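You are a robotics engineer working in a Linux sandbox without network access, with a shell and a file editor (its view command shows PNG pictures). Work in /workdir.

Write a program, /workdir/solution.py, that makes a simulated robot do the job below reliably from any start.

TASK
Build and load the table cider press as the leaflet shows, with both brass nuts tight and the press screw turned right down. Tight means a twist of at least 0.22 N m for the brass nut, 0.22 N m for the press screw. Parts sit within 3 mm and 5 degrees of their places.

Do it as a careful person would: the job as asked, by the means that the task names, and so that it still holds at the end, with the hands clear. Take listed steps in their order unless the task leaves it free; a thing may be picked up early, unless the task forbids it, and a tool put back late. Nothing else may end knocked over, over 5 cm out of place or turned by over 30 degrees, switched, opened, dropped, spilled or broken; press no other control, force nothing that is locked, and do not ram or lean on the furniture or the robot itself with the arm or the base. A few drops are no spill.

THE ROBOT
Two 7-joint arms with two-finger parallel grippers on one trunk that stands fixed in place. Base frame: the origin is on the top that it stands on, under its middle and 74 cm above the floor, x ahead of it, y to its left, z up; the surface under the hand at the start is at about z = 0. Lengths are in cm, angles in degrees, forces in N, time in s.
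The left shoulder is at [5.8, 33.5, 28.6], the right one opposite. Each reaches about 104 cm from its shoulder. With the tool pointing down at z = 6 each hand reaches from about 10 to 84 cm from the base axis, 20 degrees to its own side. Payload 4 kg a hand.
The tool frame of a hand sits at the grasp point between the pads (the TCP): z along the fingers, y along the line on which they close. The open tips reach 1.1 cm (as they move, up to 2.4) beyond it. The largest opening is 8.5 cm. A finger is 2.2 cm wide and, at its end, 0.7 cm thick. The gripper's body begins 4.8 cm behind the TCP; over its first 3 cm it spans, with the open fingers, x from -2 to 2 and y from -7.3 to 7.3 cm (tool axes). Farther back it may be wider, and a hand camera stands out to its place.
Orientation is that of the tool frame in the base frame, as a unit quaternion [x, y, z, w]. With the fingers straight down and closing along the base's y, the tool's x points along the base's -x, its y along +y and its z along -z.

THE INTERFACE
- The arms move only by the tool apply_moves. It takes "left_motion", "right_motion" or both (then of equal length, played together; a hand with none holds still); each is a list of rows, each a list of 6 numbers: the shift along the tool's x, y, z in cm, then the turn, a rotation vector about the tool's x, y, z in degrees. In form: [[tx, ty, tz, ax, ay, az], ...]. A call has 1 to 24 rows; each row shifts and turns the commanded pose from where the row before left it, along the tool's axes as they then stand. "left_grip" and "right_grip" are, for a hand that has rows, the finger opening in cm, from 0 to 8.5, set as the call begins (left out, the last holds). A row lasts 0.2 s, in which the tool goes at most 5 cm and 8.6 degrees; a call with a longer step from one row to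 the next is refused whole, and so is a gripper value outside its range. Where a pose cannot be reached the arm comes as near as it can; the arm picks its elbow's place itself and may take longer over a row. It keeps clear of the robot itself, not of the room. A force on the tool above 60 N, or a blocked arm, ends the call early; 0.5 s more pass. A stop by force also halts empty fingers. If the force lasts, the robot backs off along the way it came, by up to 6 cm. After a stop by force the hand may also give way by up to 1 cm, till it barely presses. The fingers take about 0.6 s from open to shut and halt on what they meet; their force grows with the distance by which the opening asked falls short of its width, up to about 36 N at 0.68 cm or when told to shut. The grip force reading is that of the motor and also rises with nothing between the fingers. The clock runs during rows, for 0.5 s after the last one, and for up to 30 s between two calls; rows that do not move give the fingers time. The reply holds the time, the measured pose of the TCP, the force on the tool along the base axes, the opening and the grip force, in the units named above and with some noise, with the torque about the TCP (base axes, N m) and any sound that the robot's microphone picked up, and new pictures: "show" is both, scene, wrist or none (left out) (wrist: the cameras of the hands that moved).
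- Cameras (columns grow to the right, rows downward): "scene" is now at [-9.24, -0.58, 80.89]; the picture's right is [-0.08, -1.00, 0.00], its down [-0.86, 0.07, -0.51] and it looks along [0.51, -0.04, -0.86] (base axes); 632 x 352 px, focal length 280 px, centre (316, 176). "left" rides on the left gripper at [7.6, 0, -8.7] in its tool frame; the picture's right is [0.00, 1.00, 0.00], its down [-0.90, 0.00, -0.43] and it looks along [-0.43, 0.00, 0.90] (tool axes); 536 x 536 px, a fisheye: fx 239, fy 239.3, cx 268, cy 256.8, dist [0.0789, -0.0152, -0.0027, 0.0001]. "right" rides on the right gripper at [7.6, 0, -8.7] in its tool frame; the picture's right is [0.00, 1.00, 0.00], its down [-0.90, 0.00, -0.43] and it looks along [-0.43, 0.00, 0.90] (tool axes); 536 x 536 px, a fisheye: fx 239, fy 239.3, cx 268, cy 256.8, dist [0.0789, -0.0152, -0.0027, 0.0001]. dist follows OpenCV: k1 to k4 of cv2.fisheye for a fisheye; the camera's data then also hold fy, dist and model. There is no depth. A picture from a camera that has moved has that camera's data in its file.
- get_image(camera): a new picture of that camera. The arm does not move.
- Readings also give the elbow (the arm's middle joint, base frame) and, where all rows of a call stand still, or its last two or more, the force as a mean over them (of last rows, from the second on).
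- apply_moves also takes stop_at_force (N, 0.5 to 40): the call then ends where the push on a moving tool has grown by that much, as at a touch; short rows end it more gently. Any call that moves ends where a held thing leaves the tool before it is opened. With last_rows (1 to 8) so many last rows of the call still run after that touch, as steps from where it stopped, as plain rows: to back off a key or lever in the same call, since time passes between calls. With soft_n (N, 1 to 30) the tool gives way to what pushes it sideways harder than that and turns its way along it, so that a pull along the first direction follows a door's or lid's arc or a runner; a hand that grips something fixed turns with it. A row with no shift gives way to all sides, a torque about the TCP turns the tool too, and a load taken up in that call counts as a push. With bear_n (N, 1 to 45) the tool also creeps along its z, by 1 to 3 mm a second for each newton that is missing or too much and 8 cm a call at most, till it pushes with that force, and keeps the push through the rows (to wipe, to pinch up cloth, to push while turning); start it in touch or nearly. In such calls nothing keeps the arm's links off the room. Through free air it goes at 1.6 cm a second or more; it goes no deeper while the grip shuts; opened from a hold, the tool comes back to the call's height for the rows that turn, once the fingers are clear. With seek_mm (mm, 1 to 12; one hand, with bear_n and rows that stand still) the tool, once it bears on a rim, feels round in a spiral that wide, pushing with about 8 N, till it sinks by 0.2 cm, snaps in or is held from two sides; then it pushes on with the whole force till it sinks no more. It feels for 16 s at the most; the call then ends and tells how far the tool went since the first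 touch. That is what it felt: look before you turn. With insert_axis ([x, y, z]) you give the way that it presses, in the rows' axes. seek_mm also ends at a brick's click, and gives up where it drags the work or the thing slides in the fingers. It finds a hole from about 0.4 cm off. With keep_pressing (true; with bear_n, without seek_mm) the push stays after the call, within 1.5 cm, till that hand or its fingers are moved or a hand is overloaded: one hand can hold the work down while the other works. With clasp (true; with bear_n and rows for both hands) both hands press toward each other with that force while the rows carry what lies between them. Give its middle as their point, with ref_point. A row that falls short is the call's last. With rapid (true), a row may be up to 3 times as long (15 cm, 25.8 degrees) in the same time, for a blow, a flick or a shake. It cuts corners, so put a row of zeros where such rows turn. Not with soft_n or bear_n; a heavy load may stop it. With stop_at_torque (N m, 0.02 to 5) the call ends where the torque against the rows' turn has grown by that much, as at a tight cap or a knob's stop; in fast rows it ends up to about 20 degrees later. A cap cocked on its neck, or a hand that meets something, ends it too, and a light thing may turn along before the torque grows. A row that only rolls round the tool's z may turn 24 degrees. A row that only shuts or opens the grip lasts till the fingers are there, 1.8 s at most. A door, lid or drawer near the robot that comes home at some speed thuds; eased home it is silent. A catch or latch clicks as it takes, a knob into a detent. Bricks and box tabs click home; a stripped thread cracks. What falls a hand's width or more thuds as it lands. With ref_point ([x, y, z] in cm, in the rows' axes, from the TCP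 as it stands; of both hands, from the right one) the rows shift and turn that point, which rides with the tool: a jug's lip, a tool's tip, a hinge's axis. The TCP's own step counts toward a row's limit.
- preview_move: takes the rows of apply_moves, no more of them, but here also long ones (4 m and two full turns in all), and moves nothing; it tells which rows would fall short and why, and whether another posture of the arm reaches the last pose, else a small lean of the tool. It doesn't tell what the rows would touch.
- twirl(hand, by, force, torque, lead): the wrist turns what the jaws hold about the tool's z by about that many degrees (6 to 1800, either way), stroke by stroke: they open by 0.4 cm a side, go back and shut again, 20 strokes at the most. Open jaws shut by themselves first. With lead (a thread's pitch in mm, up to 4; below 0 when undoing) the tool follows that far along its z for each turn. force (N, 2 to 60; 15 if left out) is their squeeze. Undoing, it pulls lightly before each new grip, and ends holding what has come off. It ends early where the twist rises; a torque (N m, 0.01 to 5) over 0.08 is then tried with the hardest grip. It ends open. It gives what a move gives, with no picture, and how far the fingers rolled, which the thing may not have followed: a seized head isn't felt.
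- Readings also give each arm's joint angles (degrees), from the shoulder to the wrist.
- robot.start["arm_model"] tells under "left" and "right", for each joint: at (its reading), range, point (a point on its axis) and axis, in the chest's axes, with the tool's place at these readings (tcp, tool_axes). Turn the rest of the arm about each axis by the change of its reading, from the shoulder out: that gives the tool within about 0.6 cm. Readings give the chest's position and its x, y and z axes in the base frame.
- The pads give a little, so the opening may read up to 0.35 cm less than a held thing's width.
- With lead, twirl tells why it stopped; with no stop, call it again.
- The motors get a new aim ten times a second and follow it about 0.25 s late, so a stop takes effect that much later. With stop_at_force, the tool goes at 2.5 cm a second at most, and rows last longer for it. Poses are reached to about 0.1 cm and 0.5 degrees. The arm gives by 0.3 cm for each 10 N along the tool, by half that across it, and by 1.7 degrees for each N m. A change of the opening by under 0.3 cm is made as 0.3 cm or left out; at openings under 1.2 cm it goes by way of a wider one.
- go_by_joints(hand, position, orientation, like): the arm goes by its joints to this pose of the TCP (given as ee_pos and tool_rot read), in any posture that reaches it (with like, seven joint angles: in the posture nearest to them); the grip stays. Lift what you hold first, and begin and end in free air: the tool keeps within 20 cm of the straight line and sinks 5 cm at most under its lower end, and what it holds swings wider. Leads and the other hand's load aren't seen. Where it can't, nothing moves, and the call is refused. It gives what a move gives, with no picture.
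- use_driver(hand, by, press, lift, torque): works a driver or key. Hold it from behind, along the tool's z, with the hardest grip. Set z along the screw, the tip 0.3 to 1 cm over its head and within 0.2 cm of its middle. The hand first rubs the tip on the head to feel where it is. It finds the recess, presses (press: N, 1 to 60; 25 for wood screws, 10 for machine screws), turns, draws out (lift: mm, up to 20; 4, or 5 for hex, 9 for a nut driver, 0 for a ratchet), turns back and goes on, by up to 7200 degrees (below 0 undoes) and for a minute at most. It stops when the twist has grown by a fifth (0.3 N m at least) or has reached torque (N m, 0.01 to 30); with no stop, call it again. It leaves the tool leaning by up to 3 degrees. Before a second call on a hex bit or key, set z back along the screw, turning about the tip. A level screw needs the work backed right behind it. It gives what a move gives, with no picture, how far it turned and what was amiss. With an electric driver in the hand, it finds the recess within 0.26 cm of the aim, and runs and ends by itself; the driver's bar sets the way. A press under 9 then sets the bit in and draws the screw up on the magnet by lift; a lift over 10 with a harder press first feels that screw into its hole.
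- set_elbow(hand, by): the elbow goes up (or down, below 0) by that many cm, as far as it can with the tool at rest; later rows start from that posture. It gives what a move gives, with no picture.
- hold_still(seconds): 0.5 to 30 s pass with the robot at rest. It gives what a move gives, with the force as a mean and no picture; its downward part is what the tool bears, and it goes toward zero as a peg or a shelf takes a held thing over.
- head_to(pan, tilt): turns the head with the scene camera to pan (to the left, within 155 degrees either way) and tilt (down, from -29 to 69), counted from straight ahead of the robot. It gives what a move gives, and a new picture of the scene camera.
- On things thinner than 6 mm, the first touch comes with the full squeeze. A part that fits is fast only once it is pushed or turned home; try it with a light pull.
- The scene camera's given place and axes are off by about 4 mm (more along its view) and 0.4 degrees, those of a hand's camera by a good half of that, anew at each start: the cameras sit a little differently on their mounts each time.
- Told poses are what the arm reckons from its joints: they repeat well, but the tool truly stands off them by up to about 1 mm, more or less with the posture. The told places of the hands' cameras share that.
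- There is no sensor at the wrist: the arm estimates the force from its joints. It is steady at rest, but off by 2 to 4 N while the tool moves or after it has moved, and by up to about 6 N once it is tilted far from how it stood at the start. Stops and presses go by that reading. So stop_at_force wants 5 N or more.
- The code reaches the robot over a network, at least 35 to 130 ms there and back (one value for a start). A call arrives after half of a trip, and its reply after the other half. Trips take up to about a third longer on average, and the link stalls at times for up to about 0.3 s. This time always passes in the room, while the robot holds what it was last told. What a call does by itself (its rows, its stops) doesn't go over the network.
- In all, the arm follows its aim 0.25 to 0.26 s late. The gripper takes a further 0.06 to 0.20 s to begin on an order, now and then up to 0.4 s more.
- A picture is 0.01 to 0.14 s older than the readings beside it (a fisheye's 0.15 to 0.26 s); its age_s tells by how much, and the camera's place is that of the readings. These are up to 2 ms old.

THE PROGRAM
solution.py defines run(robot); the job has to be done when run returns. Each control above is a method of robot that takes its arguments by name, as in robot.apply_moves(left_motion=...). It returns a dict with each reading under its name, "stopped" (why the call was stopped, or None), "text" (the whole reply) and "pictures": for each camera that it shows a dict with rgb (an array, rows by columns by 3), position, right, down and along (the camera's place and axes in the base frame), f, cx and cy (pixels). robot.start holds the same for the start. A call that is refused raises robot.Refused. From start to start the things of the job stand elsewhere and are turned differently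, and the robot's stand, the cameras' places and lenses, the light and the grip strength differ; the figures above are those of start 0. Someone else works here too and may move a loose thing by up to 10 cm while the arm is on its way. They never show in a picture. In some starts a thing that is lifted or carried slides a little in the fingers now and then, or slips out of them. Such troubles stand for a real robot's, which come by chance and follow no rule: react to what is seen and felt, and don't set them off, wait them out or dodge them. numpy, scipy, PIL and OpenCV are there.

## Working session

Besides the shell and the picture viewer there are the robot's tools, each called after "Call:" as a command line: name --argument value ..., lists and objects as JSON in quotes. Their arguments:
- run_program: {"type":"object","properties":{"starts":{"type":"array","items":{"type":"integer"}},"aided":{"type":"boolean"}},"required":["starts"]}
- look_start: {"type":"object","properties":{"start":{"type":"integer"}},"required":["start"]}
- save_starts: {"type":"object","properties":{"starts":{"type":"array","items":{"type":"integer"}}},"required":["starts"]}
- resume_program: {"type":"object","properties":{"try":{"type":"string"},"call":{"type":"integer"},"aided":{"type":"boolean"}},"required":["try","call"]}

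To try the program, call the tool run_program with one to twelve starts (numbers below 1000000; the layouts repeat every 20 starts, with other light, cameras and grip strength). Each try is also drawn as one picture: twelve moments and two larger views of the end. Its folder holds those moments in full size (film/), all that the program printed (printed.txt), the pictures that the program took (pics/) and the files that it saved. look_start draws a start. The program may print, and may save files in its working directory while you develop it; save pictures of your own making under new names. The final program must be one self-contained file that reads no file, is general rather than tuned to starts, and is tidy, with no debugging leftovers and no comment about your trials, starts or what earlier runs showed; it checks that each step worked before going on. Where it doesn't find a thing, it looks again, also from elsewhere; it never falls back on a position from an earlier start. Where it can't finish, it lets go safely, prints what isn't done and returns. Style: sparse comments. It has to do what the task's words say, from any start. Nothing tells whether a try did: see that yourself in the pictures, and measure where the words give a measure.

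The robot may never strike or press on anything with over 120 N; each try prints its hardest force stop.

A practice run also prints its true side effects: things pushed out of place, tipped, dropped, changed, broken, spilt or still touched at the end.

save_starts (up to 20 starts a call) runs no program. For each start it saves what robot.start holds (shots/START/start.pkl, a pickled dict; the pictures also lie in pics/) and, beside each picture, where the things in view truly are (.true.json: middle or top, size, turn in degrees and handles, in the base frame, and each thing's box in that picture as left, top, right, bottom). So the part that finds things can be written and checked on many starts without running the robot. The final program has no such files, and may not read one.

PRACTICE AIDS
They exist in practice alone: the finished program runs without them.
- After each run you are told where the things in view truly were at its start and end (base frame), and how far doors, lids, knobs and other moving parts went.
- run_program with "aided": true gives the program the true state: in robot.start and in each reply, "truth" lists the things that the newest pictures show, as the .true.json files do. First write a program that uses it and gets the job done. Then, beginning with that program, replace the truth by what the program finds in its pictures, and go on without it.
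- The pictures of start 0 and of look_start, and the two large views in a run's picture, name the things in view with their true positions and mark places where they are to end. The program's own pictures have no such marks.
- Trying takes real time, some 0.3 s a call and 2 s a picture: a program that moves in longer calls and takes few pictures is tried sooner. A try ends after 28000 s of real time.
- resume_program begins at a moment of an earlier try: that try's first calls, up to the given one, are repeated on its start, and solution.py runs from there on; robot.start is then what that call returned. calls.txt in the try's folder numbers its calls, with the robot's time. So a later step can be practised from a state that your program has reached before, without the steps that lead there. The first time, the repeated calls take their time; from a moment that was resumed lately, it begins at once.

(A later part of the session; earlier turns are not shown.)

View /workdir/v/a.png

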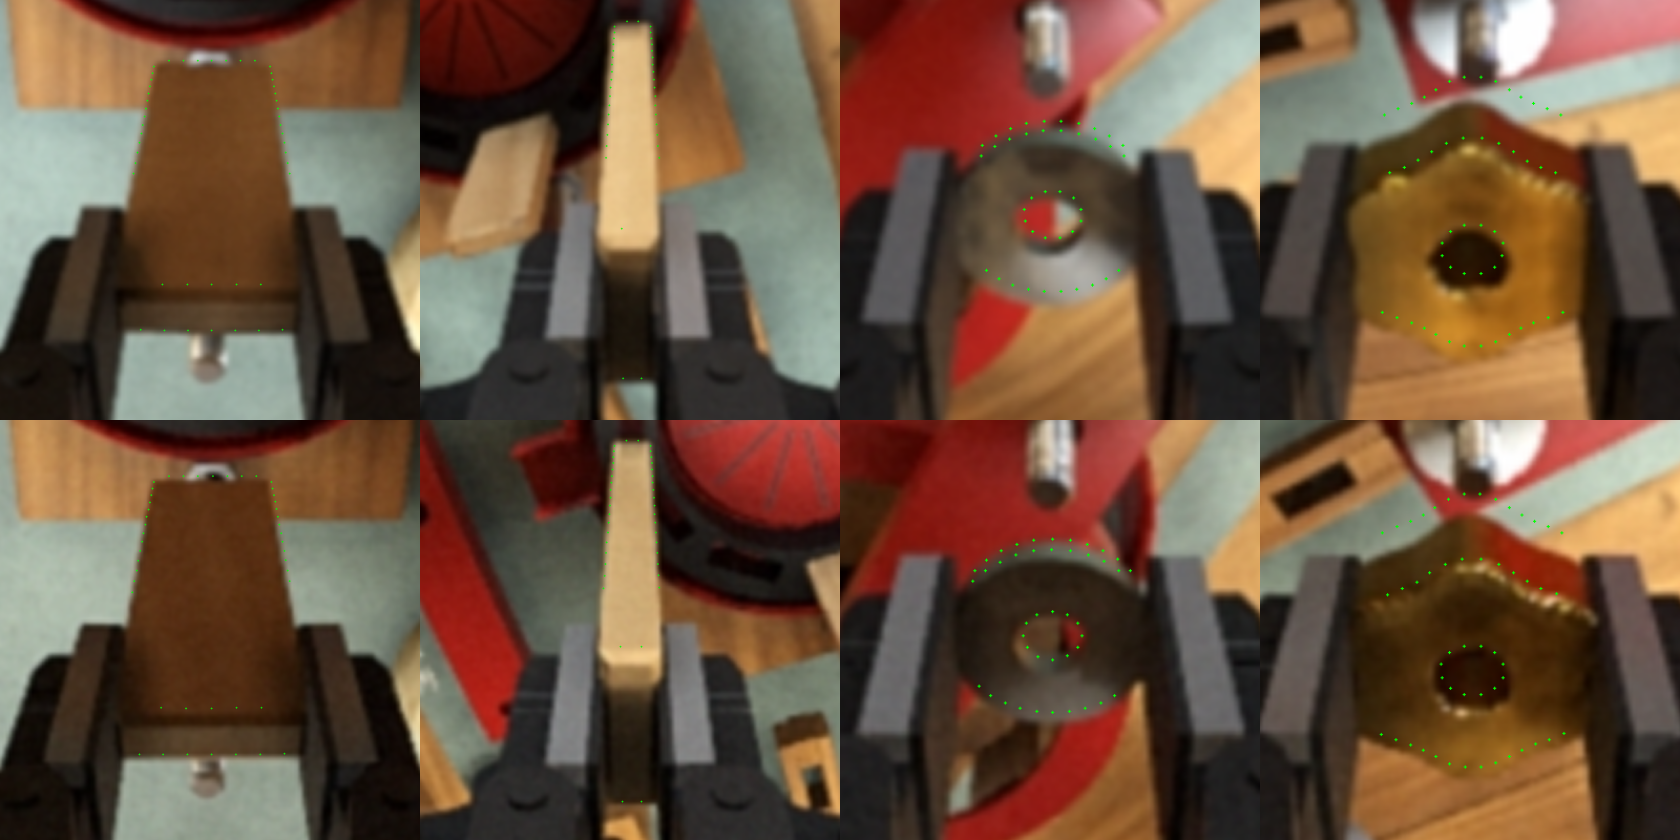

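```bash
cd /workdir; ls; wc -l src/*; cat build.sh; cat src/10_geometry* src/20_shapes* src/25_kit*
```

```text
__pycache__
ba.py
build.sh
c1.py
c2.py
c3.py
c4.py
c5.py
c6.py
c7.py
c8.py
c9.py
cal0.pkl
caml.pkl
cams.pkl
d.pkl
data.py
debug.py
dev.py
inst.pkl
lib0.py
lib1.py
m1.py
m2.py
m3.py
meas.py
mock.py
mont.py
mos.py
old
pics
rp.py
runs
shots
show.py
solution.py
src
start0
t1.py
t2.py
t3.py
t4.py
t5.py
util.py
v
x1.py
x2.py
x3.py
x4.py
x5.py
x6.py
x7.py
x8.py
x9.py
xl.py
  132 src/10_geometry.py
  205 src/20_shapes.py
   68 src/25_kit.py
  277 src/30_vision.py
  183 src/40_world.py
  173 src/50_arm.py
  198 src/60_plan.py
  357 src/70_job.py
 1593 total
#!/bin/sh
# ./build.sh            final program
# ./build.sh dev [state.pkl] [extra.py]
cd /workdir && cat src/*.py > solution.py
if [ "$1" = dev ]; then echo "RESUME = '$2'" >> solution.py; cat debug.py $3 >> solution.py; fi
python3 -m py_compile solution.py
"""Builds and loads the table cider press. Lengths are in cm, angles in degrees, poses are 4x4 matrices."""
import collections
import functools
import itertools
import operator

import cv2
import numpy as np
from scipy.spatial.transform import Rotation

UP = np.array([0.0, 0.0, 1.0])
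FLAT = 1 - UP


class Trouble(Exception):
    """A step did not work out. What stands round the place, if one is given, may have changed."""

    def __init__(self, what, place=None):
        super().__init__(what)
        self.place = place


# ---------------------------------------------------------------- geometry

def length(v):
    return np.sqrt(np.einsum('...i,...i', v, v))


def unit(v):
    v = np.asarray(v, float)
    return v / (length(v)[..., None] + 1e-12)


def wrap(angle, period=360):
    return (angle + period / 2) % period - period / 2


def heading(angle):
    a = np.radians(angle)
    return np.stack([np.cos(a), np.sin(a), 0 * a], -1)


def bearing(v):
    return np.degrees(np.arctan2(v[..., 1], v[..., 0]))


def pose(shift=(0, 0, 0), turn=(0, 0, 0)):
    shift, turn = np.broadcast_arrays(np.asarray(shift, float), np.asarray(turn, float))
    T = np.zeros(shift.shape[:-1] + (4, 4))
    T[..., :3, :3] = Rotation.from_rotvec(np.radians(turn).reshape(-1, 3)).as_matrix().reshape(T[..., :3, :3].shape)
    T[..., :3, 3] = shift
    T[..., 3, 3] = 1
    return T


def spin(angle):
    return pose(turn=np.multiply.outer(angle, UP))


def pitch(angle):
    return pose(turn=np.multiply.outer(angle, [0, 1, 0]))


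def level(place, yaw=0):
    return pose(place) @ spin(yaw)


def down(place, yaw):
    """The tool pointing down, with its camera on the side that yaw gives."""
    return level(place, yaw) @ pose(turn=(180, 0, 0))


def inverse(T):
    return np.linalg.inv(T)


def at(T):
    return T[..., :3, 3]


def axis(T, i):
    return T[..., :3, i]


def turn_of(T):
    R = T[..., :3, :3]
    return np.degrees(Rotation.from_matrix(R.reshape(-1, 3, 3)).as_rotvec()).reshape(R.shape[:-1])


def carry(T, points):
    return points @ np.swapaxes(T[..., :3, :3], -1, -2) + T[..., None, :3, 3]


def moved(T, by):
    T = np.array(np.broadcast_to(T, np.broadcast_shapes(T.shape[:-2], np.shape(by)[:-1]) + (4, 4)))
    T[..., :3, 3] += by
    return T


def raised(T, by):
    return moved(T, np.multiply.outer(by, UP))


def angle_between(a, b):
    return np.degrees(np.arctan2(length(np.cross(a, b)), (a * b).sum(-1)))


def swing(a, b):
    """The shortest turn from direction a to direction b."""
    return unit(np.cross(a, b)) * angle_between(a, b)[..., None]


def turned(T, turn):
    """T turned about its own origin, by a turn given in the outer frame."""
    out = pose(turn=turn) @ T
    out[..., :3, 3] = at(T)
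    return out


def lean(T):
    return angle_between(axis(T, 2), UP)


def between(a, b):
    turn = turn_of(b @ inverse(a))
    share = np.linspace(0, 1, int(max(length(at(b) - at(a)), length(turn) / 2)) + 2)[:, None]
    return moved(turned(a, share * turn), share * (at(b) - at(a)))


def mesh(*ranges):
    return np.array(list(itertools.product(*ranges)), float)


# ---------------------------------------------------------------- shapes

class Block:
    """An upright solid. It shows edges where it has a colour."""

    def __init__(self, long, wide, low, high, colour=None, x=0):
        self.half = np.array([long, wide, high - low]) / 2
        self.middle = np.array([x, 0, (low + high) / 2])
        self.low, self.high, self.colour = low, high, colour
        self.radius, self.bore, self.lobes = 1e3, 0, 0

    def outline(self, gap):
        sides = []
        for i, out in enumerate(heading(np.arange(4) * 90)):
            n = max(2, round(2 * self.half[1 - i % 2] / gap))
            along = np.outer(np.linspace(-1, 1, n + 2)[1:-1], np.cross(UP, out))
            sides.append(((out + along) * self.half, np.tile(out, (n, 1))))
        return [np.vstack(part) for part in zip(*sides)]

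    def edges(self, gap):
        """Rows of a point, the edge's direction and the normals of the two faces that meet there."""
        rim, out = self.outline(gap)
        rows = [stack(rim + way * self.half[2], np.cross(UP, out), out, way) for way in (UP, -UP)]
        return np.vstack(rows + self.uprights(gap)) + stack(self.middle, 0, 0, 0)

    def uprights(self, gap):
        return [stack([x * self.half[0], y * self.half[1], 0] + self.rungs(gap), UP, [x, 0, 0], [0, y, 0])
                for x in (-1, 1) for y in (-1, 1)]

    def rungs(self, gap):
        return np.outer(np.linspace(-1, 1, int(2 * self.half[2] / gap) + 2)[1:-1], UP * self.half[2])

    def patches(self, gap):
        """Rows of a point on a face and the face's normal."""
        rim, out = self.outline(2 * gap)
        inset = 0.45 * (self.half[:2].min() - self.bore)
        rows = [stack(rim - inset * out + way * self.half[2], way) for way in (UP, -UP)]
        rows += [stack(rim + rung, out) for rung in self.rungs(min(2.5, 1.9 * self.half[2]))]
        return np.vstack(rows) + stack(self.middle, 0)


class Drum(Block):
    def __init__(self, radius, low, high, colour=None, bore=0, lobes=0, x=0):
        super().__init__(2 * radius, 2 * radius, low, high, colour, x)
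        self.radius, self.bore, self.lobes = radius, bore, lobes

    def outline(self, gap):
        n = 6 * max(2, round(self.radius / gap))
        angle = (np.arange(n) + 0.5) * 360 / n
        rim = [heading(a) * (self.radius - self.lobes * np.sin(np.radians(3 * a)) ** 2)[:, None]
               for a in (angle, angle + 0.1)]
        return rim[0], unit(np.cross(rim[1] - rim[0], UP))

    def uprights(self, gap):
        return [mark(Drum(self.bore, 0, self.half[2]), gap)] if self.bore else []


def stack(*columns):
    return np.stack(np.broadcast_arrays(*[np.zeros(3) + c for c in columns]), -2)


def mark(hole, gap, T=np.eye(4)):
    """The edge of a hole in a top face."""
    rim, out = hole.outline(gap)
    return stack(carry(T, rim + [hole.middle[0], 0, hole.high]), np.cross(UP, out) @ T[:3, :3].T, UP, UP)


def table_of(solids):
    return np.array([[*s.middle, *s.half, s.radius, s.bore, s.lobes] for s in solids])


def skin(solids):
    return np.vstack([s.outline(0.8)[0] + s.middle + z * UP for s in solids
                      for z in np.linspace(-s.half[2], s.half[2], int(2 * s.half[2]) + 2)])


class Obstacle:
    """Solids as they are seen and, where that differs, the bulk that they take up."""

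    def __init__(self, solids, bulk=None):
        self.seen, self.bulk = table_of(solids), table_of(bulk or solids)


class Shape(Obstacle):
    """A kind of thing that can be found in pictures. It looks alike in so many turns about z (0: in all).
    A grip is a point, the bearing on which the jaws close, the width, how far the tips reach past it and a cost."""

    def __init__(self, name, solids, gap, bulk=None, count=1, turns=0, marks=(), rests=((0, 0, 0),), grips=()):
        super().__init__(solids, bulk)
        self.name, self.gap, self.count, self.turns, self.grips = name, gap, count, turns, grips
        self.rests = pose(turn=rests)
        shown = [s for s in solids if s.colour]
        self.edges = np.vstack([s.edges(gap) for s in shown] + list(marks))
        patches = [s.patches(gap) for s in shown]
        self.patches = np.vstack(patches)
        self.colours = np.repeat([s.colour for s in shown], [len(p) for p in patches])
        self.flanks = np.array([[*(s.middle + rung), s.radius, side] for s in shown if s.radius < 1e3 and not s.lobes
                                for rung in s.rungs(gap) for side in (-1, 1)]).reshape(-1, 5)
        self.hull = skin(bulk or solids)
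        self.middle = (self.hull.min(0) + self.hull.max(0)) / 2
        self.size = length(self.hull - self.middle).max()

    def seen_from(self, eye):
        """Edge points, their directions and whether they face an eye given in the shape's own frame."""
        point, direction, one, other = np.moveaxis(self.edges, 1, 0)
        ray = unit(eye[..., None, :] - point)
        facing = np.maximum((ray * one).sum(-1), (ray * other).sum(-1)) > 0.05
        middle, radius, side = self.flanks[:, :3], self.flanks[:, 3], self.flanks[:, 4]
        ray = eye[..., None, :] - middle
        away = length(ray[..., :2])
        touch = np.degrees(np.arccos(np.minimum(radius / (away + 1e-9), 1)))
        flank = middle + radius[:, None] * heading(bearing(ray) + side * touch)
        points = np.concatenate([np.broadcast_to(point, facing.shape + (3,)), flank], -2)
        directions = np.vstack([direction, np.tile(UP, (len(middle), 1))])
        return points, directions, np.concatenate([facing, away > radius + 0.25 * abs(ray[..., 2])], -1)


class Thing:
    """A shape at a pose. It moves along with what it is on: another thing or a hand."""

    def __init__(self, shape, T, flat=False, trust=1, on=None):
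        self.shape, self.local, self.flat, self.trust, self.on = shape, T, flat, trust, on

    @property
    def T(self):
        return self.on.T @ self.local if self.on else self.local

    @T.setter
    def T(self, T):
        self.local = inverse(self.on.T) @ T if self.on else T

    def attach(self, on):
        self.on, self.T = on, self.T

    @property
    def middle(self):
        return carry(self.T, self.shape.middle[None])[0]

    @property
    def hull(self):
        return carry(self.T, self.shape.hull)


class Solids:
    """The solids of several things, for distances and lines of sight."""

    def __init__(self, things, bulk=False):
        tables = [thing.shape.bulk if bulk else thing.shape.seen for thing in things]
        table = np.vstack(tables)
        inward = np.repeat(inverse(np.array([thing.T for thing in things])), [len(t) for t in tables], 0)
        self.inward, self.half = moved(inward, -table[:, :3]), table[:, None, 3:6]
        self.radius, self.bore, self.lobes = table[:, 6:].T[..., None]

    def distance(self, points, beyond=12):
        flat = points.reshape(-1, 3)
        middle = (flat.min(0) + flat.max(0)) / 2
        outside = (abs(carry(self.inward, middle[None])) - self.half).clip(0)
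        near = length(outside)[:, 0] < length(flat - middle).max() + beyond
        q = carry(self.inward[near], flat)
        d = abs(q) - self.half[near]
        out = length(q[..., :2])
        drum = self.radius[near, 0] < 1e3
        d[drum, :, 0] = np.maximum(out - self.radius[near], np.where(self.bore[near], self.bore[near] - out, -9))[drum]
        d[drum, :, 1] = -9
        return (length(d.clip(0)) + d.max(-1).clip(max=0)).min(0, initial=beyond).reshape(points.shape[:-1])

    def gaps(self, poses, spheres):
        return self.distance(carry(poses, spheres[:, :3])) - spheres[:, 3]

    def hides(self, points, eye):
        start = carry(self.inward, points)
        way = carry(self.inward, eye[None]) - start + 1e-9
        ends = [(sign * (self.half - 0.02) - start) / way for sign in (-1, 1)]
        a, b, c = [(u[..., :2] * v[..., :2]).sum(-1) for u, v in ((way, way), (start, way), (start, start))]
        outer, inner = [np.sqrt((b * b - a * (c - r * r)).clip(0)) / a
                        for r in (self.radius - self.lobes - 0.02, self.bore + 0.02)]
        first = np.maximum(np.minimum(*ends).max(-1), -b / a - outer).clip(0)
        last = np.minimum(np.maximum(*ends).min(-1), -b / a + outer).clip(max=1)
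        hollow = (np.minimum(last, -b / a + inner) - np.maximum(first, -b / a - inner)).clip(0)
        return (last - first - hollow > 0.002).any(0)


def finger_tip(opening):
    return np.sqrt(5.714 ** 2 - (opening / 2 - 0.492) ** 2) - 3.234


def finger_outlines(opening):
    """Corners of the convex pieces of the gripper that its own camera sees, in the tool frame."""
    y, z = opening / 2, finger_tip(opening)
    pieces = ([(1.15, y, z), (1.15, y + 0.75, z), (1.15, y, z - 3.9), (0.9, y + 1.4, z - 1.7), (0.9, y + 2, z - 3.9)],
              [(2, y + 0.2, z - 3.9), (2, y + 1.6, z - 3.6), (1.4, y + 3.3, z - 4.5), (2, 9, -4.5), (2, 0.5, -7)],
              [(4, 0, -6.5), (2, 0, -6), (2, 9, -6), (7, 9, -9), (7, 0, -9)])
    return [np.vstack([np.multiply(piece, [x, side, 1]) for x in (-1, 1)]) for piece in pieces for side in (-1, 1)]


def hand_spheres(opening, width):
    """Centres and radii of spheres that fill the hand in its tool frame, with the tips as they are on a width."""
    y, z = opening / 2, finger_tip(width)
    half = [(x, y + 0.37, z - back, 0.37) for x in (-0.78, 0, 0.78) for back in (0.37, 1, 1.6)]
    half += [(x, y + out, z - back, r) for x in (-0.5, 0.5) for out, back, r in ((0.65, 2.5, 0.7), (1.7, 5.3, 2))]
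    half += [(0, y + 1.2, z - 3.7, 1.25), (0, y / 2 + 2.6, -4.6, 2.2), (0, 4.1 + 0.28 * y, -6.7, 2.5),
             (0, 1.8, -6.7, 2.5), (5.5, 2, -15.2, 3.7)]
    middle = [(0, 0, z - 5.4, 1.6), (5, 0, -9.5, 2.9), (8.3, 0, -10, 3.2), (0, 0, -11, 4.8)]
    return np.vstack([half, np.multiply(half, [1, -1, 1, 1]), middle, [(0, 0, -back, 5.5) for back in (16, 21, 26, 31)]])


# ---------------------------------------------------------------- the kit

def grips(bearings, height, width, bite, radius=0, cost=0):
    return [(radius * heading(a) + height * UP, a, width, bite, cost) for a in np.array(bearings, float)]


MAT_TOP, STICK_TOP, POST = 1.2, 2.0, 11.0
SLOTS = spin(np.arange(10) * 36) @ pose((6.65, 0, 0))
ROUND = np.arange(0, 180, 15)

POSTS = [Drum(0.77, 1.8, 15.6, 'steel', x=x) for x in (-POST, POST)]
STUDS = [Drum(0.36, 15.6, 20.1, 'steel', x=x) for x in (-POST, POST)]
TRAY = [Drum(9.23, 1.8, 3.92, 'red', bore=8.78), Drum(8.78, 1.8, 2.4), Block(25.6, 17, 0, 1.7, 'wood')]
BASE = Shape('base', TRAY + POSTS + STUDS, 0.7, turns=2,
             bulk=TRAY + POSTS + STUDS + [Drum(5.35, 2.4, 2.95), Block(3, 25, 1.8, 3.5)])
MAT = Shape('mat', [Block(93.7, 35, 0.95, 1.05, 'teal')], 2, bulk=[Block(93.7, 35, 0, MAT_TOP)], turns=2)
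RACK = Shape('rack', [Block(25.9, 2.77, 0, 2.05, 'wood')], 0.8, count=2, turns=2)
STICK = Obstacle([Block(10, 0.9, MAT_TOP, STICK_TOP)])
HOLDER = Shape('screw holder', [Block(3.38, 3.38, 0, 3.92, 'wood')], 0.4, turns=4, marks=[mark(Drum(0.66, 0, 3.92), 0.4)])

RING = Shape('foot ring', [Drum(7.99, 0, 2.14, 'black', bore=5.69)], 0.7, turns=10,
             marks=[mark(Block(0.95, 3.06, 0, 2.14, x=-0.04), 0.6, T) for T in SLOTS],
             grips=grips(range(18, 360, 36), 1.65, 2.39, 0.55, 6.87))
STAVE = Shape('stave', [Block(0.91, 3.01, 0.12, 9.88, 'pale')], 0.45, bulk=[Block(0.9, 3, 0, 10)], count=10, turns=2,
              rests=[(0, 0, 0), (0, 90, 0), (90, 0, 0)],
              grips=[(z * UP, a, width, 1, z == 5) for z in (1, 5, 9) for a, width in ((0, 0.92), (90, 3))])
HOOP = Shape('top hoop', [Drum(7.8, 0, 1.97, 'red', bore=6.11)], 0.7, grips=grips(range(0, 360, 15), 1.3, 1.76, 0.65, 6.97))
BAG = Shape('pulp bag', [Drum(5.35, 0.33, 5.1, 'pale'), Drum(0.96, 6, 7.86, 'pale')], 0.6,
            bulk=[Drum(5.5, 0, 6), Drum(1.05, 6, 7.9)], grips=grips(ROUND, 7, 2.09, 0.65))
PLATE = Shape('pressing plate', [Drum(5.88, 0, 1.4, 'wood'), Drum(2.06, 2, 3.6, 'black')], 0.5,
              bulk=[Drum(5.9, 0, 2), Drum(2.06, 2, 3.9)], grips=grips(ROUND, 3.1, 4.12, 0.7))
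BEAM = Shape('beam', [Block(25.34, 3.39, 0, 1.84, 'red')], 0.5, bulk=[Block(25.4, 3.4, 0, 2)], turns=2,
             marks=[mark(Drum(r, 0, 1.84, x=x), 0.2) for r, x in ((0.41, -POST), (0.6, 0), (0.41, POST))],
             grips=[(np.array([x, 0, 1]), 90, 3.4, 0.7, abs(x)) for x in (0, -3, 3)])
WASHER = Shape('washer', [Drum(1.3, 0, 0.26, 'steel', bore=0.385)], 0.2, bulk=[Drum(1.3, 0, 0.4, bore=0.45)], count=2,
               grips=grips(ROUND, 0.2, 2.6, 0.55))
NUT = Shape('brass nut', [Drum(1.625, 0, 1.6, 'brass', bore=0.39, lobes=0.174)], 0.2, count=2, turns=6,
            grips=grips((30, 90, 150), 0.8, 2.93, 0.6))
SCREW = Shape('press screw', [Drum(2.72, 7.72, 9.24, 'black', lobes=0.29), Drum(1.1, 6.88, 7.72),
                              Drum(0.46, 0, 6.88, 'steel')], 0.3, turns=6, rests=[(0, 0, 0), (76, 0, 0)],
              bulk=[Drum(2.78, 7.7, 9.27), Drum(1.1, 6.9, 7.7), Drum(0.5, 0, 6.9)],
              grips=grips(ROUND, 8.5, 5.56, 0.8) + grips(ROUND, 5.5, 1, 0.9, cost=3))

FIXTURES = BASE, RACK, HOLDER
PARTS = RING, HOOP, BAG, PLATE, BEAM, STAVE, SCREW, NUT, WASHER

# A step names the part, what takes it and where, how far above that it enters and from how high it may be let go.
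Step = collections.namedtuple('Step', 'shape on places turns entry drop')
STEPS = [Step(RING, BASE, [pose(2.4 * UP)], 10, 1.5, 0.8),
         Step(STAVE, RING, SLOTS, 2, 2.2, 0.6),
         Step(HOOP, RING, [pose(8.7 * UP)], 24, 1.3, 0.2),
         Step(BAG, BASE, [pose(2.95 * UP)], 24, 10.15, 0.2),
         Step(PLATE, HOOP, [pose(-2.15 * UP)], 24, 4.15, 0.2),
         Step(BEAM, BASE, [pose(15.6 * UP)], 2, 4.5, 0.2),
         Step(WASHER, BASE, pose([(-POST, 0, 17.6), (POST, 0, 17.6)]), 24, 2.5, 1.1),
         Step(NUT, BASE, pose([(-POST, 0, 18.7), (POST, 0, 18.7)]), 24, 1.4, 0.2),
         Step(SCREW, BEAM, [pose(-1.8 * UP)], 24, 3.8, 1.1)]

# The pitch (mm) of a thread, and the least that a part travels on it till it is tight.
THREADS = {NUT: (1.25, 0.5), SCREW: (1.5, 0.6)}
TORQUE = 0.33


def alike(shape, turns):
    poses = list(spin(np.arange(turns) * 360 / turns))
    return poses + [T @ pose(10 * UP, (180, 0, 0)) for T in poses if shape is STAVE]
```

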